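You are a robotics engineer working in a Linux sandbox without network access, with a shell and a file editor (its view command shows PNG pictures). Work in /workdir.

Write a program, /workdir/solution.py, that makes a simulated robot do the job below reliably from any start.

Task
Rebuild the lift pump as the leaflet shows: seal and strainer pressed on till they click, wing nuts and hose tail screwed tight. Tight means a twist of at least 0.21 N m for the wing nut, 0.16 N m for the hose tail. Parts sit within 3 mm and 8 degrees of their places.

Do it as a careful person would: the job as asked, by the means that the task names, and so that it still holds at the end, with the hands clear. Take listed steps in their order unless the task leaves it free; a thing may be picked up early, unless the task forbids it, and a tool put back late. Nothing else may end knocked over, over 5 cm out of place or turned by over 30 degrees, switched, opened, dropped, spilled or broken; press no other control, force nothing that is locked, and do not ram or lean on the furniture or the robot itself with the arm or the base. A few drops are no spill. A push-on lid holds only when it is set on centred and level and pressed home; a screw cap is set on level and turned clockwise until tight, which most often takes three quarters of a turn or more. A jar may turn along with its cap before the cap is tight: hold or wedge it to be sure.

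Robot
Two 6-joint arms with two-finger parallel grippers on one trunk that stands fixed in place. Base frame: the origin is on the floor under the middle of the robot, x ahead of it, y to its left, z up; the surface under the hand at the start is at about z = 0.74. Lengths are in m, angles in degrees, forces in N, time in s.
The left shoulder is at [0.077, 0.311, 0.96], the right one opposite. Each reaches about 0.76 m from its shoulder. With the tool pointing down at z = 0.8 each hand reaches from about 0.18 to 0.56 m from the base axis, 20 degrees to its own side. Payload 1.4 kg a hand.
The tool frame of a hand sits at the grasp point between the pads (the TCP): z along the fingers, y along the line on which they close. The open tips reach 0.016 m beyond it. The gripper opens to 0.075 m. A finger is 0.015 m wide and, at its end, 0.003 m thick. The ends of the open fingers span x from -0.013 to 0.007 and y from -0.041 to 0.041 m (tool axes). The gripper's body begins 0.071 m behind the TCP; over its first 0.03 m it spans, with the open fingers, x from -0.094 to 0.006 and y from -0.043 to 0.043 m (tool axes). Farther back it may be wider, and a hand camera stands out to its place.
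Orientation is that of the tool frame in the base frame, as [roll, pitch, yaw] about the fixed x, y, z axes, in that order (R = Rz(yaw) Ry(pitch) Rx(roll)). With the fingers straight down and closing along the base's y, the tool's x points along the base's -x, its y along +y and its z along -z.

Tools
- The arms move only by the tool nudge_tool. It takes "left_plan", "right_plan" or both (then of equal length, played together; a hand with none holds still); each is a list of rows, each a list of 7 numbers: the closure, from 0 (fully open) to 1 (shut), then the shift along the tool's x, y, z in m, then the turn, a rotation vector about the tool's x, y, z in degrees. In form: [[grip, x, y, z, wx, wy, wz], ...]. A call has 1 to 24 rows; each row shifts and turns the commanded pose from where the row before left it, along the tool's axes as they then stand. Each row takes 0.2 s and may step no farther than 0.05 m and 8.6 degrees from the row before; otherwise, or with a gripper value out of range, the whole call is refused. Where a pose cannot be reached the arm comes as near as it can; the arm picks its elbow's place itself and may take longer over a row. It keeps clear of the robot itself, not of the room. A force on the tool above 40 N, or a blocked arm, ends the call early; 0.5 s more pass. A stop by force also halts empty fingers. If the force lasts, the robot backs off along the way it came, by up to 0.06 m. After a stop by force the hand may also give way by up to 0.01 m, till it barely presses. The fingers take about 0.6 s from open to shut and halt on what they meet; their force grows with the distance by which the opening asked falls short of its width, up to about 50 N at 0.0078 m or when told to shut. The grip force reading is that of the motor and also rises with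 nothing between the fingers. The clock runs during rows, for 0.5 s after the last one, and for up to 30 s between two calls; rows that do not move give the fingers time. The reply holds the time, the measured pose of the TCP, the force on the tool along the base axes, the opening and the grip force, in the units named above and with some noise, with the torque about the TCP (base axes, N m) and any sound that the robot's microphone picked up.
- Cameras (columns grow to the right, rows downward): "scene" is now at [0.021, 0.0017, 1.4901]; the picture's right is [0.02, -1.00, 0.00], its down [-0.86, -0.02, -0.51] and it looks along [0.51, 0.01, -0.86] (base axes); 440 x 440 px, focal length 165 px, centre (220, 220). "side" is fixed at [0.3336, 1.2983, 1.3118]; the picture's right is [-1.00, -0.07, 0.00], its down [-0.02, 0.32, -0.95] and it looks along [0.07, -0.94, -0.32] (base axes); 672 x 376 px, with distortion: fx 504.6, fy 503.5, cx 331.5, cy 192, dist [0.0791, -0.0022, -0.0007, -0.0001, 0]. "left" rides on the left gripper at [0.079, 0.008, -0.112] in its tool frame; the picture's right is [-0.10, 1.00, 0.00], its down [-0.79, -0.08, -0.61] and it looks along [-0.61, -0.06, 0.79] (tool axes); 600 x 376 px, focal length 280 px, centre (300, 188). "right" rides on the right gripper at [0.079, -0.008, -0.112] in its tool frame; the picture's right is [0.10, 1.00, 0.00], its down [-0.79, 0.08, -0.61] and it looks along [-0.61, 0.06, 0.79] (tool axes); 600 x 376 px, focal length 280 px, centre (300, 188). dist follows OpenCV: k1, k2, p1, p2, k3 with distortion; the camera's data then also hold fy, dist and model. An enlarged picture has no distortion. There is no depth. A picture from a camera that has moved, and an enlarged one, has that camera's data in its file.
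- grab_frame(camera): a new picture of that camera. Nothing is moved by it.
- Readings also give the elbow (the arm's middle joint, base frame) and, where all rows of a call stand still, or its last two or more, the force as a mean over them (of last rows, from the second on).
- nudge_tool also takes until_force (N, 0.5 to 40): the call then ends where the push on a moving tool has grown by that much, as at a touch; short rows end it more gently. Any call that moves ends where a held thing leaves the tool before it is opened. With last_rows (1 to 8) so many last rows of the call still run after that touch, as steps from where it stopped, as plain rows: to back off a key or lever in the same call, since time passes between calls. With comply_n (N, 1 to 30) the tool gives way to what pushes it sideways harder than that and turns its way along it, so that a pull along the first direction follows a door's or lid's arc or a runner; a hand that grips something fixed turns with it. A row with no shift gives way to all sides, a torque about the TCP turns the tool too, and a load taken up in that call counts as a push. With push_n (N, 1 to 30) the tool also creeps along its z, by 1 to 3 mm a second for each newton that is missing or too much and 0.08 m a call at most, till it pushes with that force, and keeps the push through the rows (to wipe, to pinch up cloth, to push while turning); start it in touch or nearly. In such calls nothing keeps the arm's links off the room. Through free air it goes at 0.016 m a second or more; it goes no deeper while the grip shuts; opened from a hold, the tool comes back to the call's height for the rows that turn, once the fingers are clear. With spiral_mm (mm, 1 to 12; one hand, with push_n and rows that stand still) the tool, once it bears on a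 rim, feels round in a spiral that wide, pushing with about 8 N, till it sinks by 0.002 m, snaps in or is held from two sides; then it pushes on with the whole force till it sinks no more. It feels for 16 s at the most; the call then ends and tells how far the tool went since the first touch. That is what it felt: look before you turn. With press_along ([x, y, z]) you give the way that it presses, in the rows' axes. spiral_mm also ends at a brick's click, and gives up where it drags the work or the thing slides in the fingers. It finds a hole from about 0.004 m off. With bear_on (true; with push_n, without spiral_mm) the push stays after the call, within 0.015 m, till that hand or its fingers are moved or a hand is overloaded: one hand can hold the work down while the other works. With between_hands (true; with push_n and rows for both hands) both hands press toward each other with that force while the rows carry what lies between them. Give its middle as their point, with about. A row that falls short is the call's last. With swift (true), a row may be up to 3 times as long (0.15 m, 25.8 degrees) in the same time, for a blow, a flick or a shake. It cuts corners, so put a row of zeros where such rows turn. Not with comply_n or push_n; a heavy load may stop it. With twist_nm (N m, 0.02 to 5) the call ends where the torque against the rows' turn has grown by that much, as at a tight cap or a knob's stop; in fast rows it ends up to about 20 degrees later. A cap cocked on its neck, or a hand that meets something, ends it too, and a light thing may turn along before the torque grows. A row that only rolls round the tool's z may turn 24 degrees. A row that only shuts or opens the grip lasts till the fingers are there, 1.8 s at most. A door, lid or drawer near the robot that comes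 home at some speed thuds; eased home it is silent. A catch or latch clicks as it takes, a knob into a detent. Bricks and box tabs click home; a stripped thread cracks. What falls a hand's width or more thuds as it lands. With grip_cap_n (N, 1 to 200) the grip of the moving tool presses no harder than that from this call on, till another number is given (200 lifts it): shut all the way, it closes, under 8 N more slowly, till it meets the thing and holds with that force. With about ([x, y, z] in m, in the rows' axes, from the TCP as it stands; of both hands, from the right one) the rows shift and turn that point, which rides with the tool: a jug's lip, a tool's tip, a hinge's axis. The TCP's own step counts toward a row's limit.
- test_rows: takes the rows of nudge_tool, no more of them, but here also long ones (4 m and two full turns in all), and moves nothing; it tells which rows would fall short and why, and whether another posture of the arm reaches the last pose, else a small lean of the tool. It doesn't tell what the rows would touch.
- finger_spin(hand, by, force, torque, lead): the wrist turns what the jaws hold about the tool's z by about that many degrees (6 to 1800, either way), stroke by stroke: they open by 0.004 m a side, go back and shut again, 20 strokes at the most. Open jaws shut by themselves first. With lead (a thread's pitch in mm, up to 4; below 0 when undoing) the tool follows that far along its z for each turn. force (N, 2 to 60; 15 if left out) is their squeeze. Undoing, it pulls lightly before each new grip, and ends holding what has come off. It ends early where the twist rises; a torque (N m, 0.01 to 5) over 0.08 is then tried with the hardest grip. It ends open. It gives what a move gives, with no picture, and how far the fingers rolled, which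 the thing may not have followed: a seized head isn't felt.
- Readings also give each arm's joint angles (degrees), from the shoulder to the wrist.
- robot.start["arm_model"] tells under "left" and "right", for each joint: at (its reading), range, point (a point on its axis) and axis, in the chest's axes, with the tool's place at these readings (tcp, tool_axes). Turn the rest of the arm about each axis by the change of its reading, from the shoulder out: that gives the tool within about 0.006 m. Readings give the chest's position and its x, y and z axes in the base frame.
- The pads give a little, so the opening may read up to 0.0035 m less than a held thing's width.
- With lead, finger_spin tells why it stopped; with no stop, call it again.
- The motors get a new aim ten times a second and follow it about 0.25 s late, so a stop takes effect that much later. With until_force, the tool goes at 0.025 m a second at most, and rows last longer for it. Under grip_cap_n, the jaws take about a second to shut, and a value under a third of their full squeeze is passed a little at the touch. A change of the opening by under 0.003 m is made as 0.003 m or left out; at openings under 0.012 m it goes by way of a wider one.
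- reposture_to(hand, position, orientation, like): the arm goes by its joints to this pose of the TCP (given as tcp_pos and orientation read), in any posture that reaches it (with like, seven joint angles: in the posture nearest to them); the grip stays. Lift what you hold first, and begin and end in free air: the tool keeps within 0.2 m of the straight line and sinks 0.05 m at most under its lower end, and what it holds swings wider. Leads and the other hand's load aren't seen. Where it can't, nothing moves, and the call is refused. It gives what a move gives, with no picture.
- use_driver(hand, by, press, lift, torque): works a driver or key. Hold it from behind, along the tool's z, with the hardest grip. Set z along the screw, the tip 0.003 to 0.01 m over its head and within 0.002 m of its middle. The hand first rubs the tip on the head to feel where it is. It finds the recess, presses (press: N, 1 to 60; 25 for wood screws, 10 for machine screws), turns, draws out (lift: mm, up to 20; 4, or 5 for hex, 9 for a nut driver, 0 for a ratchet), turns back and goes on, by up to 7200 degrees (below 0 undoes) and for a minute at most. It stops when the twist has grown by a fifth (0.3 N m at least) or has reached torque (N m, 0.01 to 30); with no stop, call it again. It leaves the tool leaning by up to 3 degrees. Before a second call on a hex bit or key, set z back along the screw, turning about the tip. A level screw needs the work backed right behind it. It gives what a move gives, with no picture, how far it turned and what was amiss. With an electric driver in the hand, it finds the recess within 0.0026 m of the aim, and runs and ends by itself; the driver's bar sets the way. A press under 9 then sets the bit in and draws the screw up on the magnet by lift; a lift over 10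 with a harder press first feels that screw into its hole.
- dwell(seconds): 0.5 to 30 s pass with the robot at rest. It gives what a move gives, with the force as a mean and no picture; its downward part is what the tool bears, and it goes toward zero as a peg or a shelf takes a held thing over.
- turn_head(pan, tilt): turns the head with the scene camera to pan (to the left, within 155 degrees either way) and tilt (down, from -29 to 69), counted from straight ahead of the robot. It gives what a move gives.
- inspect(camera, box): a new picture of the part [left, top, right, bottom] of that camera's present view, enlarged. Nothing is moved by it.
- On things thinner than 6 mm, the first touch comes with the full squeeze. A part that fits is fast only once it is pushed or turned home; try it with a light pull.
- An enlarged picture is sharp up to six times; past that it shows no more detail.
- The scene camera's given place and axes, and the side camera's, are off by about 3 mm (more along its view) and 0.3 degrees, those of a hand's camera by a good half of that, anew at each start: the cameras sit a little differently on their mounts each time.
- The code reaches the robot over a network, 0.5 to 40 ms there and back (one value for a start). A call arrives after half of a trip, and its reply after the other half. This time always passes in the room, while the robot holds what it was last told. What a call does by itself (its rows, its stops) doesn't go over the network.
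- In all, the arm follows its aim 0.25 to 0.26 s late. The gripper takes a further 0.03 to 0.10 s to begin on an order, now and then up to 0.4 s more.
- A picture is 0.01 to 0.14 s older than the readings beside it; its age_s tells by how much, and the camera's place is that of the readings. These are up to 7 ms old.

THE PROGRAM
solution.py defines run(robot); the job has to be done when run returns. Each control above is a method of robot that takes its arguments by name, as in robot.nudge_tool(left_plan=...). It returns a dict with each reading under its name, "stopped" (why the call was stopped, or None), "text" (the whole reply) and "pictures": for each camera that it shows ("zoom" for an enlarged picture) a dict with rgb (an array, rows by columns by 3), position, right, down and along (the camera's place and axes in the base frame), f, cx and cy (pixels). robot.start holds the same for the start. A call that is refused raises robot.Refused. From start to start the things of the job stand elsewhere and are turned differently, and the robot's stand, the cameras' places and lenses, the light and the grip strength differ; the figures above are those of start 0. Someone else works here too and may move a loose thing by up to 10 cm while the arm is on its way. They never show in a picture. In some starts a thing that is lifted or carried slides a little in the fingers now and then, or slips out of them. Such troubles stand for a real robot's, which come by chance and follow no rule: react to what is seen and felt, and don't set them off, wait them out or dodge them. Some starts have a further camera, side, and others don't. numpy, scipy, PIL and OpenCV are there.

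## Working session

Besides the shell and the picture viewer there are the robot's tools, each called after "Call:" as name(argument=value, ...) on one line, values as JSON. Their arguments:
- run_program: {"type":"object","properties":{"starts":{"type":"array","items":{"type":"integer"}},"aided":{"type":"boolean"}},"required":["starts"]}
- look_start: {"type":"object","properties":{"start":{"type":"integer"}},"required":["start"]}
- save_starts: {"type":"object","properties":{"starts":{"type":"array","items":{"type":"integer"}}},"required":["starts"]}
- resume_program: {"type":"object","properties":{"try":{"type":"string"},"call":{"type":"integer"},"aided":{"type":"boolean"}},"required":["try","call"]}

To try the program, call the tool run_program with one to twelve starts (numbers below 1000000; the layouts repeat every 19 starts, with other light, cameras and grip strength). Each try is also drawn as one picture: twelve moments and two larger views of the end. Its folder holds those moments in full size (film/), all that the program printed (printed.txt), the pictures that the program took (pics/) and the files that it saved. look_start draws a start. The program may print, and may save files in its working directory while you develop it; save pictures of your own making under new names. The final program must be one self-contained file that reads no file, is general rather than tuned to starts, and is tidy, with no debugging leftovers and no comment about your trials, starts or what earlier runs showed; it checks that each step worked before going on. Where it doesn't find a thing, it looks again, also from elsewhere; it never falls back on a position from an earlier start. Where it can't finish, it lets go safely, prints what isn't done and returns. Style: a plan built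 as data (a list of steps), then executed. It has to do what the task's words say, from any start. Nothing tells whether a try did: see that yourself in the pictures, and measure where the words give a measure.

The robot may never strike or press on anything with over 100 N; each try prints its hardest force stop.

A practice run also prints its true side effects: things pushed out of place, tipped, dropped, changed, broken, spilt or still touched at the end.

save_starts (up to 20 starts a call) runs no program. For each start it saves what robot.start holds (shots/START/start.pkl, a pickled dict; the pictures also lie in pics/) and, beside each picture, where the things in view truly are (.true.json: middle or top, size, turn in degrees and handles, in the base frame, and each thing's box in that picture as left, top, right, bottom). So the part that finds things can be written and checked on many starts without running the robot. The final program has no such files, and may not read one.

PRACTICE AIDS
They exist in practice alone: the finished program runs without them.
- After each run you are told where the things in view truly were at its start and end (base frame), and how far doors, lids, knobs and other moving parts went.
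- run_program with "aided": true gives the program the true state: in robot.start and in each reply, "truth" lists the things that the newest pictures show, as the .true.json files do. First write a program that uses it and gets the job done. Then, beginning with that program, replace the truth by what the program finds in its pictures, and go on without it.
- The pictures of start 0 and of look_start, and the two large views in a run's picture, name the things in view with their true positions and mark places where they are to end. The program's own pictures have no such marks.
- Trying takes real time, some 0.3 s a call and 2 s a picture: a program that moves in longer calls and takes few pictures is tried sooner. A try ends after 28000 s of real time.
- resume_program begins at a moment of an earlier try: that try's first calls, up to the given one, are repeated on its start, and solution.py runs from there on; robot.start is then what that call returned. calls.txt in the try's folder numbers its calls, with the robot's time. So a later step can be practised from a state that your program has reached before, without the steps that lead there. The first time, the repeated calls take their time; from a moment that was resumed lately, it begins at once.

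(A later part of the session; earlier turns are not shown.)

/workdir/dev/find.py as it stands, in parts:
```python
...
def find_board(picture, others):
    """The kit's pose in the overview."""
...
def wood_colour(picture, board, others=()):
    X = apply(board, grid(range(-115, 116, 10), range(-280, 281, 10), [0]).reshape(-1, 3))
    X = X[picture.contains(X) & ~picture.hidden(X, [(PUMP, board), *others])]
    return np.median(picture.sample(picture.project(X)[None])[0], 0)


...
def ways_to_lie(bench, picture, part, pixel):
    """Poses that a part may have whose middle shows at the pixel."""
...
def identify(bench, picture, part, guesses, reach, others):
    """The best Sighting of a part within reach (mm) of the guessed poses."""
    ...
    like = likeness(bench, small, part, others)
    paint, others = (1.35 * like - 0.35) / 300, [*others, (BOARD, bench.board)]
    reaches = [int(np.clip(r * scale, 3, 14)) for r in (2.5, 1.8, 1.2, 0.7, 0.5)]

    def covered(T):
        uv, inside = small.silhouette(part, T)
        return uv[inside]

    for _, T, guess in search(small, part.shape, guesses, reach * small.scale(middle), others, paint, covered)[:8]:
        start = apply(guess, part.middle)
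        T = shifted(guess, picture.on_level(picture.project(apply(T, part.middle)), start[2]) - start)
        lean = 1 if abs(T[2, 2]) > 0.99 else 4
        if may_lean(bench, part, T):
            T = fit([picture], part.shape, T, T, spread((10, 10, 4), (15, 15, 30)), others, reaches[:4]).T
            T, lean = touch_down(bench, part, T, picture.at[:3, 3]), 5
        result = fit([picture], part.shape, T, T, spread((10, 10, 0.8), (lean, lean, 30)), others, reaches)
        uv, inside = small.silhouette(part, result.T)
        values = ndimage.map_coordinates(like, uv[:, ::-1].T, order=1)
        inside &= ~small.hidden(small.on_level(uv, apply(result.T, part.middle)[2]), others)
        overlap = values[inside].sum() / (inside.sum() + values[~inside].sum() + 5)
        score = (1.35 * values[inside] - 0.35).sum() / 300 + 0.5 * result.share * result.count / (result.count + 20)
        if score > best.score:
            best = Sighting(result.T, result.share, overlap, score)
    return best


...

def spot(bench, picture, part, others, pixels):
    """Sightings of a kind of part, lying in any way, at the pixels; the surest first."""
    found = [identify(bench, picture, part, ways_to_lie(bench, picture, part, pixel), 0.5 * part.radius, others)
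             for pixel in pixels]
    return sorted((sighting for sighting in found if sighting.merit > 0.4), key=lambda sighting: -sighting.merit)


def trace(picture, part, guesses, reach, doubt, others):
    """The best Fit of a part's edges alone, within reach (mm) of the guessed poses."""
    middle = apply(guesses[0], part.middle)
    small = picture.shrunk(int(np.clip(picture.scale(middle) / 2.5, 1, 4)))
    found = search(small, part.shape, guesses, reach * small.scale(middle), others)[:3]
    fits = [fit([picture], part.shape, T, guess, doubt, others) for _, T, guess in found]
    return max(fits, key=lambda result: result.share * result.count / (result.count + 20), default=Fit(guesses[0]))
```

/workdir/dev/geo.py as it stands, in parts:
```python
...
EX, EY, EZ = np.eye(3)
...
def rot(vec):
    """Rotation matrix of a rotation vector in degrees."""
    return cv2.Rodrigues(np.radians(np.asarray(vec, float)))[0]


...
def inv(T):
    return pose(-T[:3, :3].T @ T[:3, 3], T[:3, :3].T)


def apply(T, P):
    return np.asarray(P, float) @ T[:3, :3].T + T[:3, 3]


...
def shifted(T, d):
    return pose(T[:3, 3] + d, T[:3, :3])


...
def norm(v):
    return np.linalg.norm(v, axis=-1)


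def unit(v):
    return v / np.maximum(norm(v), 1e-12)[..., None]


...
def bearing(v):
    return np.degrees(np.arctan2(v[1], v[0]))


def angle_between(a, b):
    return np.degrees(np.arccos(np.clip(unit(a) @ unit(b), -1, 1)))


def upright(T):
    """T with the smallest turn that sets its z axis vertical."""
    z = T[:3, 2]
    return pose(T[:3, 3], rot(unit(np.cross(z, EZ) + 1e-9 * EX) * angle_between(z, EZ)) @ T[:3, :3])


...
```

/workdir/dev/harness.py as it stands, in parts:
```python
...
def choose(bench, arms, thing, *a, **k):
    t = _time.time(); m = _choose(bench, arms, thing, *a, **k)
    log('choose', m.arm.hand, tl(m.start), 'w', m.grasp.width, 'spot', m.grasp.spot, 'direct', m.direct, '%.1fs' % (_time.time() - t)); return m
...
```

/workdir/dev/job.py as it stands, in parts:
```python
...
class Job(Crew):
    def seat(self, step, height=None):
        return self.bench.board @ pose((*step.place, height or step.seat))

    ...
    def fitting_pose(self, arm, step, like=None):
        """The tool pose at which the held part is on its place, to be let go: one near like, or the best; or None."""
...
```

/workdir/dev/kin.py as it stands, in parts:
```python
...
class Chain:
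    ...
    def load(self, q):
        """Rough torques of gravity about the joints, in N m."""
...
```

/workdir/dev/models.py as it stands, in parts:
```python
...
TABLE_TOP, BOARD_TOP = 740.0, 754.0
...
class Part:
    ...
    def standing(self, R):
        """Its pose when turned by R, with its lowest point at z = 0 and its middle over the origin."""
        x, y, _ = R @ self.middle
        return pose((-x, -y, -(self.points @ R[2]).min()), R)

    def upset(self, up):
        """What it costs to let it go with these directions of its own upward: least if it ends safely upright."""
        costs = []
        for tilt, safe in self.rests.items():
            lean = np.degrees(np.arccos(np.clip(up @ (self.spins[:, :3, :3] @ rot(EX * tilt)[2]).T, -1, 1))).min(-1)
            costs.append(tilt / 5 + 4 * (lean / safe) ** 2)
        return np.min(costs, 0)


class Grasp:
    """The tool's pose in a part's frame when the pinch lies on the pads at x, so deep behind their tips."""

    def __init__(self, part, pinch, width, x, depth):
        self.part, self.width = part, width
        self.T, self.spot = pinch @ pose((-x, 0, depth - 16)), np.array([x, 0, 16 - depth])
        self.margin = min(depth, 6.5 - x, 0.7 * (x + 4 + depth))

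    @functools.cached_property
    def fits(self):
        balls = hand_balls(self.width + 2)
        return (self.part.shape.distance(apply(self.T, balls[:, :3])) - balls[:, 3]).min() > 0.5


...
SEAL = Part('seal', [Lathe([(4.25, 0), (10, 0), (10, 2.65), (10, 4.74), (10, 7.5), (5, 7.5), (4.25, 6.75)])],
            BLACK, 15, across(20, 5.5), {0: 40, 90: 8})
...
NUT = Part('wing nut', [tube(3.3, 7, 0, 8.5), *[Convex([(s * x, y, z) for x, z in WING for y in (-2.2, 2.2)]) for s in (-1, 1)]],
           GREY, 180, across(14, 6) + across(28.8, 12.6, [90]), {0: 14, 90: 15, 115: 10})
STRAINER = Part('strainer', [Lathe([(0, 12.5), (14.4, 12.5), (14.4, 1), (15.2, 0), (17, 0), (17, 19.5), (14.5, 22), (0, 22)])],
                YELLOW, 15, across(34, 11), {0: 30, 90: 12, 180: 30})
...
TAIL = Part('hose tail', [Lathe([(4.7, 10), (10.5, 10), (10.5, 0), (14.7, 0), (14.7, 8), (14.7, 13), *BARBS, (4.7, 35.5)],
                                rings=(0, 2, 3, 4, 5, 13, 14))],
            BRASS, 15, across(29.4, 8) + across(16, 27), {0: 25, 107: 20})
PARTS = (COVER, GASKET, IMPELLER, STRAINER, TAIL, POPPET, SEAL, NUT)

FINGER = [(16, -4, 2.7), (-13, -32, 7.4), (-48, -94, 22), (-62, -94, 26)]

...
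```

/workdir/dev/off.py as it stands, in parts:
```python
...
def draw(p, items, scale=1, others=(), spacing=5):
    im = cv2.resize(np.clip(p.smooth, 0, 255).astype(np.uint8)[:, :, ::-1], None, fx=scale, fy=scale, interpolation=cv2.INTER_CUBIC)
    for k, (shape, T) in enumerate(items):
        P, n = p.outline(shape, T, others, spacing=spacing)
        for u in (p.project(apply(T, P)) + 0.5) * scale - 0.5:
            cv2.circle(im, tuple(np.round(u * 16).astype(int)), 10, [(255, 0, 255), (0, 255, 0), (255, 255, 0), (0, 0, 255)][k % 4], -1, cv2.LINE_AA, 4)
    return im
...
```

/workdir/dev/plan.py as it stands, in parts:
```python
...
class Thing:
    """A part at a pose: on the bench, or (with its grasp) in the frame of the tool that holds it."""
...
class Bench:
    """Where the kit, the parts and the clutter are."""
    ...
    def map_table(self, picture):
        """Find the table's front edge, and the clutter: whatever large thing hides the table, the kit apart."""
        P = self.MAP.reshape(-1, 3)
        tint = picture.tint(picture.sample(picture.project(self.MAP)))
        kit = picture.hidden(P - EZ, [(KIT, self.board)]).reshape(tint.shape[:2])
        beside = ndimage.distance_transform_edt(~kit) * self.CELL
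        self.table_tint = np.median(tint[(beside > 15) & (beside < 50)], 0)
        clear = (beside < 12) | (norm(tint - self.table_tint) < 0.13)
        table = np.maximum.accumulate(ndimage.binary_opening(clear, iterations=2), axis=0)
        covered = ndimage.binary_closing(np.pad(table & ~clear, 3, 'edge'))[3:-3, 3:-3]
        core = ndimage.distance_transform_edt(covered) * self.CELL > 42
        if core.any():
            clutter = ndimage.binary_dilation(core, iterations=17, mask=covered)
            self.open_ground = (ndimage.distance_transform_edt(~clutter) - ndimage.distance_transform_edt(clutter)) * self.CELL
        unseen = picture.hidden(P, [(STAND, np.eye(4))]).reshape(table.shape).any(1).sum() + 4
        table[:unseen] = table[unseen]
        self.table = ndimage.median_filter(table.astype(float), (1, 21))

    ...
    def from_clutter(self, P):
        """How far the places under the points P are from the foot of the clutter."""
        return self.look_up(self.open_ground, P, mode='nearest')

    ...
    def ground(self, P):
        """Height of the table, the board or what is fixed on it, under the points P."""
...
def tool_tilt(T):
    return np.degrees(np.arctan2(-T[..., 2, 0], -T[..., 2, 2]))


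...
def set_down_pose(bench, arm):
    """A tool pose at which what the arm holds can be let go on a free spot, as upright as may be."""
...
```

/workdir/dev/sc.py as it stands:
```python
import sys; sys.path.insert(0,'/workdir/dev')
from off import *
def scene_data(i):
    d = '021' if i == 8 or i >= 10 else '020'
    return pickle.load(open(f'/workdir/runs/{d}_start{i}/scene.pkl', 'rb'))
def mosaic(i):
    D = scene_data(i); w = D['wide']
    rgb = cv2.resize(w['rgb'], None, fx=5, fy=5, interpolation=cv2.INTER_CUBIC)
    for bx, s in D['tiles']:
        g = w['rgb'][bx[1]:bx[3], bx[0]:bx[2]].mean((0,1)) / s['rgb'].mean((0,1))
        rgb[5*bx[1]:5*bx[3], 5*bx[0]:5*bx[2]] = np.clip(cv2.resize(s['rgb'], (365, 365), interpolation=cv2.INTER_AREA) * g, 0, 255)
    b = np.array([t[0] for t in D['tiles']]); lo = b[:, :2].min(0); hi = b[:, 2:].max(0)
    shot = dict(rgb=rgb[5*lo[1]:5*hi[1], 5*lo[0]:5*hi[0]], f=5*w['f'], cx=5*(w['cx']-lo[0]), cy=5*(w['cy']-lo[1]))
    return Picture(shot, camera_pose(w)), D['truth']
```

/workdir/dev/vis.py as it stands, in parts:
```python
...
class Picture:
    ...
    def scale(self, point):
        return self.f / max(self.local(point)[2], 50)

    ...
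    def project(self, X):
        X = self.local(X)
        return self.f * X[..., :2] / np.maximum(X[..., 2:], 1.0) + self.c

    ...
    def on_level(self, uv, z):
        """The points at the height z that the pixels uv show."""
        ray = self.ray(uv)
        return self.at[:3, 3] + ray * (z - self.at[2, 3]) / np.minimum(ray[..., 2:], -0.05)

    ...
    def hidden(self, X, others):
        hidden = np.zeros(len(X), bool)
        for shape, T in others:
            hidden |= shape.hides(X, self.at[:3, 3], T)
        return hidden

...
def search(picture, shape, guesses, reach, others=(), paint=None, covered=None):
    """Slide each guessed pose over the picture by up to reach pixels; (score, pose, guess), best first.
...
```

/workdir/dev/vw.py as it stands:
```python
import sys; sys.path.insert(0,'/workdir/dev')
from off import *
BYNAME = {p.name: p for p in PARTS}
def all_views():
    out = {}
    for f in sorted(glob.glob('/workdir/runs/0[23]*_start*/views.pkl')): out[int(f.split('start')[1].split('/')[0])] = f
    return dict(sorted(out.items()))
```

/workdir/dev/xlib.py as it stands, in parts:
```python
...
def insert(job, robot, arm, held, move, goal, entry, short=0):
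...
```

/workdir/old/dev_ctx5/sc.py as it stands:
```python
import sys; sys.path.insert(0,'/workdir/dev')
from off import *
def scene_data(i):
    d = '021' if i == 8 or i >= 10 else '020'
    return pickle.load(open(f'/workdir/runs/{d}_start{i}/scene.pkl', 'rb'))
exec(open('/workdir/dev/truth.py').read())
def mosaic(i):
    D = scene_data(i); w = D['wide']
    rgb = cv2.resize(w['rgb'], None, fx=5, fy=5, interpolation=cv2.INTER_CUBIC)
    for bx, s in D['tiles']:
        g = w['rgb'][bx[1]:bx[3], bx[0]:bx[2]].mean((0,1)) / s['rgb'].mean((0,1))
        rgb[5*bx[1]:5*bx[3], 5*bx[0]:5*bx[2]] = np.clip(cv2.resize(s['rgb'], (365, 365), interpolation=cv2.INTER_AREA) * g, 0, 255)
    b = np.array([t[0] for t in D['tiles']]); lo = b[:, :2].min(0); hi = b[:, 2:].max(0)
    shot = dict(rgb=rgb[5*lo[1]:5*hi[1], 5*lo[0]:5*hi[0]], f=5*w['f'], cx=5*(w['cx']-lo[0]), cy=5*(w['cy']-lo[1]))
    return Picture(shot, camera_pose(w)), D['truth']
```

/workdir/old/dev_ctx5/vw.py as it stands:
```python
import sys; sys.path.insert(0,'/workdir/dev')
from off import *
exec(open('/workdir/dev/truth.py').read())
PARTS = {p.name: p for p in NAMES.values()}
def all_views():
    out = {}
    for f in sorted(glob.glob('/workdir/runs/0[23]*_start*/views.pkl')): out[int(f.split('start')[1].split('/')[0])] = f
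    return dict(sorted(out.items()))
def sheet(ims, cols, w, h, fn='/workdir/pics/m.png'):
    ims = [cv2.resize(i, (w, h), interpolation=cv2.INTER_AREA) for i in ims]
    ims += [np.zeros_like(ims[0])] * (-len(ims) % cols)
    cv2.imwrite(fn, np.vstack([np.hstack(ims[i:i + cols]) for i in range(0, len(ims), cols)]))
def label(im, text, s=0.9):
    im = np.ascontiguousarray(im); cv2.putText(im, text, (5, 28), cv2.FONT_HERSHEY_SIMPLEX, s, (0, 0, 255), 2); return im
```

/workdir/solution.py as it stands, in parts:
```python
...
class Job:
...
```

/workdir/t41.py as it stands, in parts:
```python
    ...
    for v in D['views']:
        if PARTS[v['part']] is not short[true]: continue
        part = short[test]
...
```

```bash
cd /workdir; sed -i "s/PARTS\[v\['part'\]\]/BYNAME[v['part']]/" t41.py; OMP_NUM_THREADS=1 python3 t41.py seal:seal,strainer:strainer,tail:strainer,tail:tail,strainer:tail,seal:nut,nut:seal,impeller:nut
```

```text
seal as seal 0.63/0.69/0.93 t1/0 | 0.56/0.79/1.01 t0/0 | 0.34/0.81/0.90 t156/0 | 0.36/0.79/0.88 t28/0 | 0.49/0.86/1.03 t160/0 | 0.50/0.87/1.05 t161/0 | 0.37/0.85/1.01 t8/0
strainer as strainer 0.40/0.81/1.00 t1/0 | 0.39/0.86/1.11 t0/0 | 0.54/0.75/1.05 t0/0 | 0.39/0.84/1.03 t180/0 | 0.36/0.85/1.05 t180/0 | 0.31/0.86/1.03 t180/0 | 0.26/0.83/0.99 t1/0 | 0.34/0.82/1.00 t1/0 | 0.31/0.63/0.74 t179/0 | 0.49/0.67/0.83 t1/0 | 0.31/0.84/1.02 t179/0 | 0.44/0.79/1.00 t1/0 | 0.51/0.80/1.06 t1/0 | 0.53/0.75/1.02 t0/0
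tail as strainer 0.11/0.55/0.47 t180/0 | 0.12/0.63/0.56 t0/0 | 0.11/0.42/0.28 t90/0 | 0.15/0.49/0.40 t90/0 | 0.19/0.61/0.56 t0/0 | 0.08/0.67/0.53 t90/0 | 0.19/0.40/0.28 t92/0 | 0.44/0.48/0.48 t57/0 | 0.10/0.40/0.26 t180/107 | 0.12/0.52/0.46 t180/107 | 0.13/0.42/0.30 t30/0 | 0.13/0.56/0.53 t119/0 | 0.12/0.49/0.36 t93/0 | 0.12/0.62/0.52 t91/0
tail as tail 0.41/0.86/0.64 t1/0 | 0.27/0.86/0.58 t1/0 | 0.18/0.73/0.60 t102/0 | 0.26/0.75/0.64 t1/0 | 0.37/0.85/0.61 t0/0 | 0.27/0.85/0.57 t0/0 | 0.47/0.55/0.47 t0/0 | 0.51/0.72/0.66 t0/0 | 0.31/0.72/0.58 t108/107 | 0.34/0.71/0.59 t107/107 | 0.44/0.82/0.67 t0/0 | 0.36/0.86/0.70 t0/0 | 0.35/0.79/0.62 t0/0 | 0.38/0.84/0.68 t0/0
strainer as tail 0.15/0.68/0.58 t108/0 | 0.15/0.70/0.65 t110/0 | 0.17/0.67/0.55 t167/0 | 0.18/0.75/0.58 t161/0 | 0.16/0.62/0.56 t109/0 | 0.11/0.67/0.59 t107/0 | 0.13/0.70/0.60 t106/0 | 0.10/0.75/0.59 t108/0 | 0.10/0.56/0.51 t107/0 | 0.12/0.67/0.56 t109/0 | 0.10/0.74/0.63 t108/0 | 0.14/0.69/0.58 t105/0 | 0.12/0.57/0.53 t109/0 | 0.14/0.53/0.53 t108/0
seal as nut 0.10/0.49/0.19 t95/0 | 0.14/0.37/0.14 t93/0 | 0.13/0.51/0.23 t91/0 | 0.11/0.53/0.23 t98/0 | 0.12/0.35/0.12 t98/0 | 0.10/0.46/0.18 t95/0 | 0.12/0.36/0.11 t96/0
nut as seal 0.00/0.00/-1.00 t0/90 | 0.00/0.00/-1.00 t0/90 | 0.00/0.00/-1.00 t0/117 | 0.00/0.00/-1.00 t0/90 | 0.00/0.00/-1.00 t0/90 | 0.00/0.00/-1.00 t0/90 | 0.00/0.00/-1.00 t0/90 | 0.58/0.07/-0.14 t90/90 | 0.00/0.00/-1.00 t0/90 | 0.00/0.00/-1.00 t0/90 | 0.25/0.16/0.06 t96/90 | 0.00/0.00/-1.00 t0/90 | 0.00/0.00/-1.00 t0/90 | 0.00/0.00/-1.00 t0/90 | 0.00/0.00/-1.00 t0/90 | 0.00/0.00/-1.00 t0/90 | 0.00/0.00/-1.00 t0/90 | 0.00/0.00/-1.00 t0/90 | 0.00/0.00/-1.00 t0/90 | 0.00/0.00/-1.00 t0/90 | 0.14/0.38/0.17 t88/90 | 0.00/0.00/-1.00 t0/76 | 0.00/0.00/-1.00 t0/90 | 0.00/0.00/-1.00 t0/90 | 0.00/0.00/-1.00 t0/90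 | 0.00/0.00/-1.00 t0/90 | 0.00/0.00/-1.00 t0/90 | 0.00/0.00/-1.00 t0/90 | 0.00/0.00/-1.00 t0/90 | 0.00/0.00/-1.00 t0/90 | 0.00/0.00/-1.00 t0/90 | 0.00/0.00/-1.00 t0/90 | 0.00/0.00/-1.00 t0/90 | 0.00/0.00/-1.00 t0/90 | 0.00/0.00/-1.00 t0/90 | 0.14/0.37/0.19 t88/90 | 0.50/0.02/0.05 t56/0 | 0.26/0.33/0.21 t91/0 | 0.00/0.00/-1.00 t0/90 | 0.00/0.00/-1.00 t0/90
impeller as nut 0.15/0.37/0.51 t112/0 | 0.18/0.35/0.54 t53/0 | 0.17/0.35/0.52 t91/0 | 0.17/0.37/0.54 t91/0 | 0.17/0.37/0.55 t75/0 | 0.19/0.36/0.56 t109/0 | 0.17/0.35/0.53 t82/0 | 0.14/0.37/0.57 t105/0 | 0.18/0.36/0.57 t49/0 | 0.18/0.36/0.59 t109/0 | 0.17/0.37/0.59 t49/0 | 0.15/0.36/0.58 t58/0 | 0.15/0.37/0.57 t44/0 | 0.18/0.37/0.59 t66/0
```

```bash
cd /workdir; python3 - <<'E'
import re
s=open('dev/models.py').read()
old=s[s.index("    def upset(self, up):"):s.index("class Grasp:")]
new='''    def leans(self, up):
        """The angles between these directions of its own and the upward one of each of its rests."""
        ups = np.array([self.spins[:, :3, :3] @ rot(EX * tilt)[2] for tilt in self.rests])
        return np.degrees(np.arccos(np.clip(np.einsum('...i,rsi->...rs', up, ups).max(-1), -1, 1)))

    def upset(self, up):
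        """What it costs to let it go with these directions of its own upward: least if it ends safely upright."""
        tilts, safe = np.array(list(self.rests.items())).T
        return (tilts / 5 + 4 * (self.leans(up) / safe) ** 2).min(-1)


'''
s=s.replace(old,new); open('dev/models.py','w').write(s)
s=open('dev/find.py').read()
s=s.replace('''    for _, T, guess in search(small, part.shape, guesses, reach * small.scale(middle), others, paint, covered)[:8]:
''','''    def oddness(T):
        return min(0.15, part.leans(T[2, :3]).min() / 120)

    found = search(small, part.shape, guesses, reach * small.scale(middle), others, paint, covered)
    for _, T, guess in sorted(found, key=lambda match: oddness(match[2]) - match[0])[:8]:
''')
s=s.replace("score = (1.35 * values[inside] - 0.35).sum() / 300 + 0.5 * result.share * result.count / (result.count + 20)","score = (1.35 * values[inside] - 0.35).sum() / 300 + result.share * result.count / (result.count + 20) - oddness(result.T)")
open('dev/find.py','w').write(s)
E
(OMP_NUM_THREADS=1 python3 t41.py seal:seal,strainer:strainer,tail:tail,poppet:poppet,cover:cover,gasket:gasket,impeller:impeller > a.txt &  OMP_NUM_THREADS=1 python3 t41.py nut:nut > b.txt; wait); cat a.txt b.txt
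```

```text
seal as seal 0.63/0.69/1.22 t0/0 | 0.56/0.79/1.27 t0/0 | 0.54/0.72/1.17 t0/0 | 0.48/0.69/1.07 t3/0 | 0.66/0.81/1.37 t0/0 | 0.68/0.81/1.40 t0/0 | 0.59/0.81/1.32 t0/0
strainer as strainer 0.40/0.81/1.16 t1/0 | 0.39/0.86/1.28 t0/0 | 0.54/0.75/1.29 t0/0 | 0.39/0.84/1.20 t180/0 | 0.36/0.85/1.21 t180/0 | 0.31/0.86/1.18 t180/0 | 0.26/0.83/1.10 t1/0 | 0.34/0.82/1.14 t1/0 | 0.38/0.60/0.88 t1/0 | 0.49/0.67/1.05 t1/0 | 0.31/0.84/1.16 t179/0 | 0.44/0.79/1.19 t1/0 | 0.51/0.80/1.28 t1/0 | 0.53/0.75/1.25 t0/0
tail as tail 0.41/0.86/0.82 t1/0 | 0.27/0.86/0.70 t1/0 | 0.23/0.73/0.69 t0/0 | 0.26/0.75/0.75 t1/0 | 0.37/0.85/0.77 t0/0 | 0.27/0.85/0.68 t0/0 | 0.47/0.55/0.68 t0/0 | 0.51/0.72/0.88 t0/0 | 0.31/0.72/0.71 t108/107 | 0.34/0.71/0.74 t107/107 | 0.44/0.82/0.87 t0/0 | 0.36/0.86/0.86 t0/0 | 0.35/0.79/0.77 t0/0 | 0.38/0.84/0.85 t0/0
poppet as poppet 0.75/0.76/0.84 t0/0 | 0.73/0.77/0.82 t0/0 | 0.62/0.86/0.84 t1/0 | 0.65/0.85/0.90 t0/0 | 0.75/0.81/0.85 t0/0 | 0.56/0.82/0.70 t0/0 | 0.80/0.86/0.88 t0/0 | 0.68/0.85/0.78 t0/0 | 0.65/0.77/0.71 t0/0 | 0.63/0.78/0.71 t0/0 | 0.65/0.83/0.76 t0/0 | 0.69/0.85/0.79 t0/0 | 0.72/0.83/0.80 t0/0 | 0.62/0.83/0.71 t0/0
cover as cover 0.39/0.72/0.60 t13/13 | 0.44/0.74/0.67 t13/13 | 0.45/0.74/0.74 t1/0 | 0.59/0.76/0.85 t1/0 | 0.41/0.72/0.72 t0/0 | 0.38/0.69/0.66 t1/0 | 0.54/0.84/0.78 t13/14 | 0.50/0.85/0.73 t13/14 | 0.57/0.83/0.81 t13/14 | 0.66/0.87/0.90 t13/14 | 0.55/0.85/0.89 t0/0 | 0.57/0.83/0.89 t1/0 | 0.39/0.81/0.58 t16/19 | 0.41/0.72/0.58 t18/19
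gasket as gasket 0.74/0.77/0.93 t0/0 | 0.67/0.76/0.87 t1/0 | 0.72/0.79/0.92 t0/0 | 0.76/0.80/0.95 t0/0 | 0.67/0.76/0.86 t0/0 | 0.71/0.77/0.91 t0/0 | 0.69/0.79/0.90 t0/0
impeller as impeller 0.48/0.81/1.19 t0/0 | 0.46/0.85/1.25 t0/0 | 0.45/0.82/1.19 t0/0 | 0.45/0.79/1.16 t0/0 | 0.46/0.82/1.20 t0/0 | 0.49/0.85/1.27 t0/0 | 0.52/0.81/1.23 t0/0 | 0.48/0.89/1.32 t0/0 | 0.44/0.87/1.27 t0/0 | 0.46/0.89/1.31 t0/0 | 0.43/0.91/1.31 t0/0 | 0.42/0.91/1.31 t0/0 | 0.49/0.89/1.34 t0/0 | 0.44/0.90/1.30 t0/0
nut as nut 0.39/0.82/0.75 t92/90 | 0.29/0.75/0.64 t115/90 | 0.45/0.56/0.48 t117/117 | 0.42/0.61/0.60 t90/90 | 0.40/0.54/0.54 t92/90 | 0.45/0.76/0.76 t89/90 | 0.39/0.74/0.70 t89/90 | 0.34/0.70/0.59 t92/90 | 0.46/0.67/0.71 t92/90 | 0.36/0.74/0.65 t94/90 | 0.39/0.70/0.65 t94/90 | 0.39/0.76/0.72 t88/90 | 0.34/0.77/0.68 t91/90 | 0.33/0.78/0.67 t91/90 | 0.41/0.82/0.72 t95/90 | 0.41/0.77/0.75 t90/90 | 0.43/0.80/0.73 t95/90 | 0.36/0.69/0.61 t90/90 | 0.32/0.48/0.43 t91/90 | 0.28/0.79/0.63 t89/90 | 0.31/0.75/0.60 t92/90 | 0.21/0.49/0.23 t123/76 | 0.38/0.60/0.58 t93/90 | 0.35/0.64/0.52 t98/90 | 0.42/0.54/0.54 t91/90 | 0.48/0.41/0.52 t92/90 | 0.44/0.68/0.70 t91/90 | 0.27/0.65/0.49 t95/90 | 0.44/0.80/0.77 t89/90 | 0.35/0.76/0.67 t93/90 | 0.50/0.81/0.81 t89/90 | 0.42/0.73/0.68 t87/90 | 0.43/0.66/0.66 t92/90 | 0.39/0.64/0.63 t91/90 | 0.36/0.80/0.71 t94/90 | 0.36/0.81/0.62 t100/90 | 0.37/0.38/0.41 t1/0 | 0.40/0.54/0.49 t1/0 | 0.51/0.68/0.76 t90/90 | 0.40/0.68/0.64 t92/90
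```

```bash
cd /workdir; python3 - <<'E'
s=open('dev/find.py').read()
old=s[s.index("def spot(bench"):s.index("def trace(")]
new='''def spot(bench, picture, part, others, pixels):
    """Sightings of a kind of part, lying in any way, at the pixels; the surest first."""
    def seen_as(kind, pixel):
        return identify(bench, picture, kind, ways_to_lie(bench, picture, kind, pixel), 0.5 * kind.radius, others)

    found = []
    for pixel in pixels:
        sighting = seen_as(part, pixel)
        if sighting.merit > 0.4 and (part not in LOOKALIKES or seen_as(LOOKALIKES[part], pixel).merit < sighting.merit + 0.05):
            found.append(sighting)
    return sorted(found, key=lambda sighting: -sighting.merit)


'''
s=s.replace(old,new); open('dev/find.py','w').write(s)
s=open('dev/models.py').read()
s=s.replace("POPPET, SEAL, NUT)\n","POPPET, SEAL, NUT)\nLOOKALIKES = {STRAINER: TAIL, TAIL: STRAINER}\n"); open('dev/models.py','w').write(s)
s=open('dev/plan.py').read()
old=s[s.index("        core = ndimage.distance_transform_edt(covered)"):s.index("            self.open_ground = (ndimage")]
new='''        depth = ndimage.distance_transform_edt(covered) * self.CELL
        core = ndimage.binary_propagation(depth > 42, mask=depth > 22)
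        if core.any():
            clutter = covered & (ndimage.distance_transform_edt(~core) * self.CELL < 30)
'''
s=s.replace(old,new); open('dev/plan.py','w').write(s)
E
(OMP_NUM_THREADS=1 python3 t42.py 0,1,2,3,4,5,6,7,8,19,20,21,22 a > a.txt &  OMP_NUM_THREADS=1 python3 t42.py 9,10,11,12,13,14,15,16,17,18,23,24,25 b > b.txt; wait); cat a.txt b.txt | grep -v "nut  \*" | cut -c1-90
```

```text
== 0 [502.47  20.55 754.  ]
  gasket    * sh 0.63 ov 0.68 sc 0.77 d  15 tilt   0/  0 0.4s 
  impeller  * sh 0.56 ov 0.89 sc 1.28 d  14 tilt   0/  0 4.7s 
      (false wing nut sh 0.55 ov 0.27)
  found 10 time 27
== 1 [497.31  65.92 754.  ]
  poppet    * sh 0.72 ov 0.83 sc 0.82 d  21 tilt   1/  0 1.1s <<<
      (false wing nut sh 0.59 ov 0.25)
  found 10 time 25
== 2 [494.66 -27.13 754.  ]
  gasket    * sh 0.70 ov 0.70 sc 0.85 d  14 tilt   0/  0 0.4s 
  found 10 time 19
== 3 [493.69 -29.27 754.  ]
  found 10 time 24
== 4 [446.95  16.01 754.  ]
  found 10 time 25
== 5 [392.16  15.58 754.  ]
  found 10 time 27
== 6 [396.97  20.65 754.  ]
  found 10 time 24
== 7 [347.74  18.38 754.  ]
  found 10 time 26
== 8 [402.03  15.06 754.  ]
      (false wing nut sh 0.56 ov 0.33)
      (false wing nut sh 0.57 ov 0.31)
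  found 10 time 31
== 19 [491.41  19.17 754.  ]
  cover     * sh 0.36 ov 0.72 sc 0.56 d  14 tilt  13/ 13 2.3s 
  found 10 time 31
== 20 [495.77  67.84 754.  ]
  poppet    * sh 0.72 ov 0.84 sc 0.83 d  20 tilt   0/  0 1.1s <<<
  found 10 time 22
== 21 [500.65 -28.57 754.  ]
  gasket    * sh 0.72 ov 0.67 sc 0.85 d  14 tilt   0/  0 0.5s 
  found 10 time 24
== 22 [495.61 -28.56 754.  ]
      (false wing nut sh 0.56 ov 0.31)
  found 10 time 34
== 9 [490.52  21.73 754.  ]
  cover     * sh 0.58 ov 0.79 sc 0.87 d  15 tilt   0/  0 2.7s 
  found 10 time 20
== 10 [439.89 -30.82 754.  ]
  found 10 time 25
== 11 [445.27  20.21 754.  ]
  found 10 time 30
== 12 [495.94  71.75 754.  ]
  cover     * sh 0.42 ov 0.72 sc 0.68 d  15 tilt   1/  0 1.9s 
  found 10 time 19
== 13 [397.77  28.24 754.  ]
  gasket    * sh 0.70 ov 0.71 sc 0.85 d  20 tilt   0/  0 0.4s <<<
  found 10 time 21
== 14 [490.59 -33.4  754.  ]
  found 10 time 21
== 15 [542.69  20.26 754.  ]
  found 10 time 30
== 16 [343.5   20.41 754.  ]
  strainer  * sh 0.47 ov 0.14 sc 0.20 d   1 tilt 180/180 5.5s 
  found 9 time 28
== 17 [394.61  14.07 754.  ]
  found 10 time 21
== 18 [393.57 -32.17 754.  ]
  found 10 time 22
== 23 [448.25  18.63 754.  ]
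  found 10 time 24
== 24 [398.03  24.27 754.  ]
  gasket    * sh 0.73 ov 0.70 sc 0.88 d  16 tilt   0/  0 0.5s <<<
  hose tail * sh 0.78 ov 0.82 sc 1.06 d  18 tilt   0/  0 4.5s <<<
  found 10 time 31
== 25 [394.03  19.44 754.  ]
  strainer  * sh 0.47 ov 0.80 sc 1.15 d   3 tilt 180/  0 2.8s 
  found 10 time 28
```

```bash
cd /workdir; grep -A14 -i "start 16\|layout 16\|^== 16\|^16" all_truth.txt | head -30; cat > /tmp/v16.py <<'E'
import sys; sys.path.insert(0,'/workdir/dev')
from vw import *
from sc import mosaic
p, truth = mosaic(16); T = find_board(p, []); L = upright(T); L[2, 3] = BOARD_TOP; p = p.but(at=L @ inv(T) @ p.at)
bench = Bench(L); p.wood = wood_colour(p, L); bench.map_table(p)
q = p.cut(np.array([511,-30,750.]), 70)
im = draw(q, [], 4)
for u in q.project(bench.MAP[np.abs(bench.open_ground) < 6]): cv2.circle(im, tuple((u*4).astype(int)), 2, (0, 0, 255), -1)
s = cv2.imread('/workdir/shots/16/pics/000_side.png') if os.path.exists('/workdir/shots/16/pics/000_side.png') else None
print(s is None, os.listdir('/workdir/shots/16/pics'))
cv2.imwrite('/workdir/pics/m.png', im)
E
python3 /tmp/v16.py
```

```text
== 16 [0.31 0.11 0.99] [ 0.29 -0.16  0.99] [3.4, 66.5] 4 174
   tail 0.462 0.331 0.758 40 0;   strainer 0.511 -0.03 0.751 -139 180;   leaflet 0.629 -0.004 0.873 -95 0;{'name': 'orange t-shirt', 'centre': [0.484, -0.422, 0.777], 'corners': [[0.532, -0.34, 0.746], [0.423, -0.328, 0.745], [0.449, -0.496, 0.742], [0.558, -0.51, 0.742]], 'top_z': 0.865, 'own_corners': [[0.412, -0.421, 0.741], [0.483, -0.408, 0.742], [0.536, -0.511, 0.741], [0.435, -0.348, 0.742]], 'lies_open': 0.18, 'neck': [0.573, -0.433, 0.745], 'box': [0, 184, 49, 269]}
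   cover 0.388 -0.243 0.766 -106 0;   motor 0.345 0.03 0.797 -90 0;   poppet 0.304 0.365 0.759 46 0;   nut 0.169 0.032 0.747 100 90;   nut 0.234 -0.062 0.761 -76 90;   nut 0.462 0.117 0.761 9 90;
== 17 [0.26 0.08 0.99] [ 0.29 -0.17  0.99] [0.2, 60.8] 4 206
   tail 0.359 0.355 0.752 -100 107;   strainer 0.37 -0.099 0.765 98 0;   leaflet 0.671 -0.027 0.873 -80 0;{'name': 'orange t-shirt', 'centre': [0.534, -0.422, 0.777], 'corners': [[0.582, -0.34, 0.746], [0.473, -0.328, 0.745], [0.499, -0.496, 0.742], [0.608, -0.51, 0.742]], 'top_z': 0.865, 'own_corners': [[0.462, -0.421, 0.741], [0.533, -0.408, 0.742], [0.586, -0.511, 0.741], [0.485, -0.348, 0.742]], 'lies_open': 0.18, 'neck': [0.623, -0.433, 0.745], 'box': [0, 209, 84, 316]}
   cover 0.221 -0.244 0.757 -147 12;   motor 0.395 0.03 0.797 -90 0;   poppet 0.441 0.258 0.773 -173 0;   nut 0.255 0.07 0.747 94 90;   nut 0.364 -0.297 0.747 0 90;   nut 0.444 -0.066 0.761 -30 90;
== 18 [0.26 0.08 1.02] [ 0.31 -0.24  0.99] [-6.0, 64.0] 4 173
   tail 0.331 0.244 0.772 -14 0;   strainer 0.308 -0.353 0.751 41 0;   leaflet 0.662 -0.093 0.873 -91 0;{'name': 'orange t-shirt', 'centre': [0.534, -0.472, 0.777], 'corners': [[0.582, -0.39, 0.746], [0.473, -0.378, 0.745], [0.499, -0.546, 0.742], [0.608, -0.56, 0.742]], 'top_z': 0.865, 'own_corners': [[0.462, -0.471, 0.741], [0.533, -0.458, 0.742], [0.586, -0.561, 0.741], [0.485, -0.398, 0.742]], 'lies_open': 0.18, 'neck': [0.623, -0.483, 0.745], 'box': [0, 209, 74, 306]}
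   cover 0.414 -0.236 0.766 -16 0;   motor 0.395 -0.02 0.797 -90 0;   poppet 0.516 0.253 0.773 147 0;   nut 0.242 -0.194 0.747 171 90;   nut 0.248 -0.129 0.747 -167 90;   nut 0.297 0.01 0.761 27 90;
False ['000_scene.png', '000_left.json', '000_left.png', '000_side.true.json', '000_scene.json', '000_scene.true.json', '000_right.true.json', '000_right.png', '000_left.true.json', '000_side.json', '000_right.json', '000_side.png']
```

View /workdir/pics/m.png

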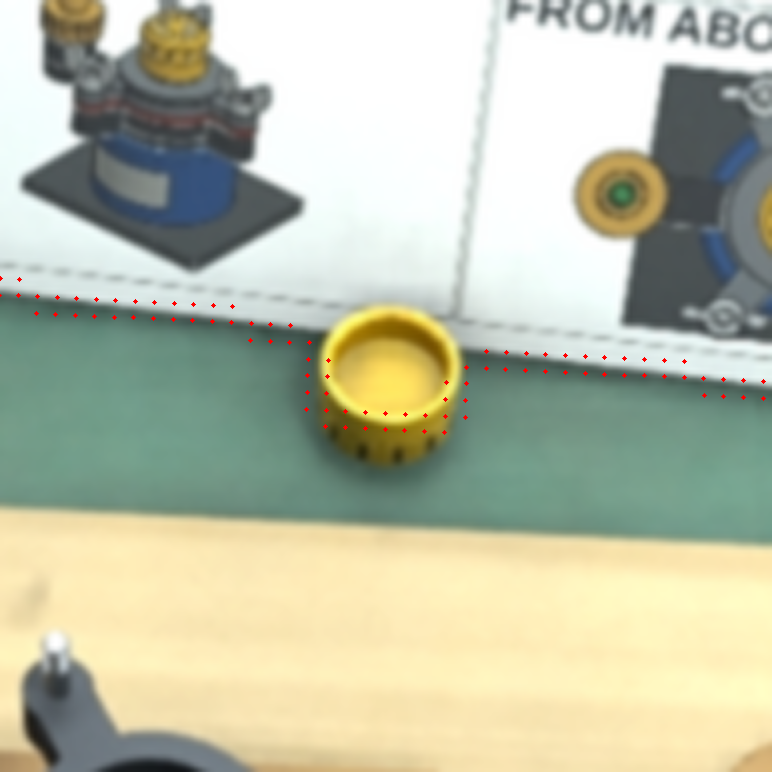

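```bash
cd /workdir; python3 - <<'E'
s=open('dev/plan.py').read()
old=s[s.index("        depth = ndimage.distance_transform_edt(covered)"):s.index("            self.open_ground = (ndimage")]
new='''        core = ndimage.distance_transform_edt(covered) * self.CELL > 42
        if core.any():
            away, nearest = ndimage.distance_transform_edt(~core, return_indices=True)
            alike = norm(tint - ndimage.median_filter(tint, (9, 9, 1))[tuple(nearest)]) < 0.2
            clutter = ndimage.binary_dilation(covered & (away * self.CELL < 47), iterations=8, mask=covered & alike)
'''
s=s.replace(old,new); open('dev/plan.py','w').write(s)
E
(OMP_NUM_THREADS=1 python3 t42.py 0,1,2,3,4,5,6,7,8 a > a.txt &  OMP_NUM_THREADS=1 python3 t42.py 9,10,11,12,13,14,15,16,17,18 b > b.txt; wait); cat a.txt b.txt | grep -v "nut  \*\|gasket\|cover\|==" | cut -c1-90
```

```text
  impeller  * sh 0.56 ov 0.89 sc 1.28 d  14 tilt   0/  0 5.0s 
      (false wing nut sh 0.55 ov 0.27)
  found 10 time 29
  poppet    * sh 0.72 ov 0.83 sc 0.82 d  21 tilt   1/  0 1.1s <<<
      (false wing nut sh 0.59 ov 0.25)
  found 10 time 28
  found 10 time 21
  found 10 time 26
  found 10 time 26
  found 10 time 27
  found 10 time 22
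  found 10 time 25
      (false wing nut sh 0.56 ov 0.33)
      (false wing nut sh 0.57 ov 0.31)
  found 10 time 31
  found 10 time 22
  found 10 time 28
  found 10 time 33
  found 10 time 20
  found 10 time 22
  found 10 time 21
  found 10 time 28
  strainer  * sh 0.52 ov 0.37 sc 0.55 d   1 tilt 180/180 4.0s 
  found 9 time 26
  found 10 time 21
  found 10 time 22
```

```bash
cd /workdir; python3 - <<'E'
s=open('dev/find.py').read()
s=s.replace('''        inside &= ~small.hidden(small.on_level(uv, apply(result.T, part.middle)[2]), others)
''','''        inside &= ~small.hidden(small.on_level(uv, apply(result.T, part.middle)[2]), others)
        inside &= bench.from_clutter(small.on_level(uv, TABLE_TOP)) > 3
''')
open('dev/find.py','w').write(s)
E
cat > t44.py <<'E'
import sys; sys.path.insert(0,'/workdir/dev')
from vw import *
ST = {**pickle.load(open('statesa.pkl','rb')), **pickle.load(open('statesb.pkl','rb'))}
class R: pass
def tl(T): return 'yaw %4.0f tilt %3.0f side %3.0f' % (bearing(np.cross(T[:3, 1], EZ)), tool_tilt(T), np.degrees(np.arcsin(T[2, 1])))
def setup(i):
    r = R(); r.start = pickle.load(open(f'shots/{i}/start.pkl', 'rb')); job = Job(r); S = ST[i]
    b = job.bench = Bench(S['board']); b.table, b.open_ground = S['table'], S['open_ground']; b.loose = [Thing(PARTS[k], T) for k, T in S['loose']]
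    return job
def rest(part, T, bench):
    k = part.leans(T[2, :3]).argmin(); tilt = list(part.rests)[k]
    ups = part.spins[:, :3, :3] @ rot(EX * tilt)[2]; u = ups[(ups @ T[2, :3]).argmax()]
    w = T[:3, :3] @ u; Rn = rot(unit(np.cross(w, EZ) + 1e-9 * EX) * angle_between(w, EZ)) @ T[:3, :3]
    m = apply(T, part.middle); return shifted(part.standing(Rn), [m[0], m[1], bench.ground(m)[0]])
if __name__ == '__main__':
  for i in [int(a) for a in sys.argv[1].split(',')]:
    job = setup(i); b = job.bench; print('==', i, b.board[:2, 3].round())
    for step in PLAN:
        part = step.part; things = [t for t in b.loose if t.part is part]
        if not things: print('   no', part.name); continue
        thing = things[0]; line = '  %-9s' % part.name
        try:
          for n in range(5):
            t0 = time.time(); goal, tilts = job.seat(step, step.release), (5, 38) if step.twist else (-30, 75)
            m = choose(b, job.arms, thing, goal, tilts); arm = m.arm
            line += ' [t%.0f] %s %s w%.0f (%.1f,%.1f) %.1fs' % (angle_between(thing.T[:3, 2], EZ), arm.hand[0], tl(m.start), m.grasp.width, m.grasp.spot[0], 16 - m.grasp.spot[2], time.time() - t0)
            arm.held = Thing(part, inv(m.grasp.T), m.grasp); b.loose.remove(thing)
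            t0 = time.time()
            T = job.fitting_pose(arm, step) if m.direct else None
            if T is not None: line += ' => %s %.1fs' % (tl(T), time.time() - t0); break
            T = set_down_pose(b, arm); P = T @ arm.held.T
            line += ' %s-> down tilt %.0f lean %.0f %.1fs\n           ' % ('NOFIT' if m.direct else '', tool_tilt(T), angle_between(P[:3, 2], EZ), time.time() - t0)
            thing = Thing(part, rest(part, P, b)); b.loose.insert(0, thing)
        except Trouble as e: line += ' TROUBLE %s' % e
        for a in job.arms: a.held = None
        b.built.append(Thing(part, job.seat(step)))
        print(line)
E
OMP_NUM_THREADS=1 timeout 550 python3 t44.py 6,0
```

```text
== 6 [397.  21.]
  seal      [t0] l yaw  -42 tilt  20 side  -0 w20 (3.0,3.0) 0.9s => yaw  -40 tilt  20 side   0 0.0s
  impeller  [t0] l yaw  -43 tilt  10 side   0 w16 (0.0,3.5) 0.1s => yaw  -45 tilt  10 side   0 0.0s
  gasket    [t0] l yaw  -30 tilt  10 side   0 w16 (0.0,3.5) 0.3s => yaw  -30 tilt  10 side   0 0.0s
  cover     [t19] r yaw  -71 tilt   3 side   6 w28 (-1.0,5.0) 0.0s => yaw   -0 tilt  20 side   0 0.0s
  wing nut  [t93] r yaw   27 tilt  -7 side  -0 w29 (0.0,3.5) 0.0s -> down tilt -10 lean 90 0.2s
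            [t90] r yaw   13 tilt  50 side   0 w29 (3.0,5.0) 0.0s -> down tilt -35 lean 5 0.0s
            [t0] r yaw   43 tilt  30 side  -0 w14 (3.0,3.0) 0.4s => yaw  134 tilt  30 side  -0 0.1s
  wing nut  [t89] l yaw   -0 tilt  21 side   4 w29 (3.0,3.0) 0.0s -> down tilt 20 lean 90 0.1s
            [t90] r yaw  -73 tilt -30 side   0 w29 (0.0,3.5) 0.0s -> down tilt 55 lean 5 0.0s
            [t0] l yaw -137 tilt  10 side  -0 w29 (-2.0,7.0) 0.2s => yaw   71 tilt  10 side  -0 0.1s
  wing nut  [t1] r yaw    1 tilt  21 side   1 w29 (-2.0,7.0) 0.0s => yaw  149 tilt  20 side  -0 0.1s
  strainer  [t0] l yaw  -72 tilt  20 side   0 w34 (-3.0,3.5) 0.1s => yaw  -40 tilt  20 side   0 0.0s
  poppet    [t1] l yaw    2 tilt  20 side   1 w8 (-2.0,7.0) 0.1s => yaw  -32 tilt  20 side   0 0.0s
  hose tail [t0] l yaw  -10 tilt  10 side  -0 w16 (-3.5,10.0) 0.1s => yaw   72 tilt  10 side  -0 0.1s
== 0 [502.  21.]
  seal      [t0] l yaw  -30 tilt  30 side  -0 w20 (3.0,3.0) 0.7s => yaw  -32 tilt  30 side   0 0.0s
  impeller  [t0] l yaw  -58 tilt  30 side   0 w16 (3.0,3.0) 0.1s => yaw   -0 tilt  30 side   0 0.0s
  gasket    [t0] l yaw  -30 tilt  20 side   0 w16 (3.0,3.0) 0.2s => yaw  -30 tilt  20 side   0 0.0s
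  cover     [t13] r yaw   29 tilt  42 side  -5 w28 (-1.0,5.0) 0.0s => yaw   45 tilt  30 side   0 0.0s
  wing nut  [t89] r yaw  -58 tilt -29 side   1 w29 (-3.0,3.5) 0.1s -> down tilt 55 lean 5 0.0s
            [t0] r yaw   43 tilt  30 side   0 w29 (-2.0,7.0) 0.1s => yaw   97 tilt  30 side   0 0.1s
  wing nut  TROUBLE the wing nut cannot be got at
  wing nut  TROUBLE the wing nut cannot be got at
  strainer  [t2] r yaw    1 tilt  32 side  -0 w34 (-1.0,5.0) 0.0s => yaw   36 tilt  30 side   0 0.0s
  poppet    [t0] l yaw   -6 tilt  20 side   0 w8 (-2.0,7.0) 0.1s => yaw  -26 tilt  20 side   0 0.0s
  hose tail [t0] l yaw    5 tilt  20 side   0 w16 (-3.5,10.0) 0.1s => yaw   49 tilt  20 side   0 0.1s
```

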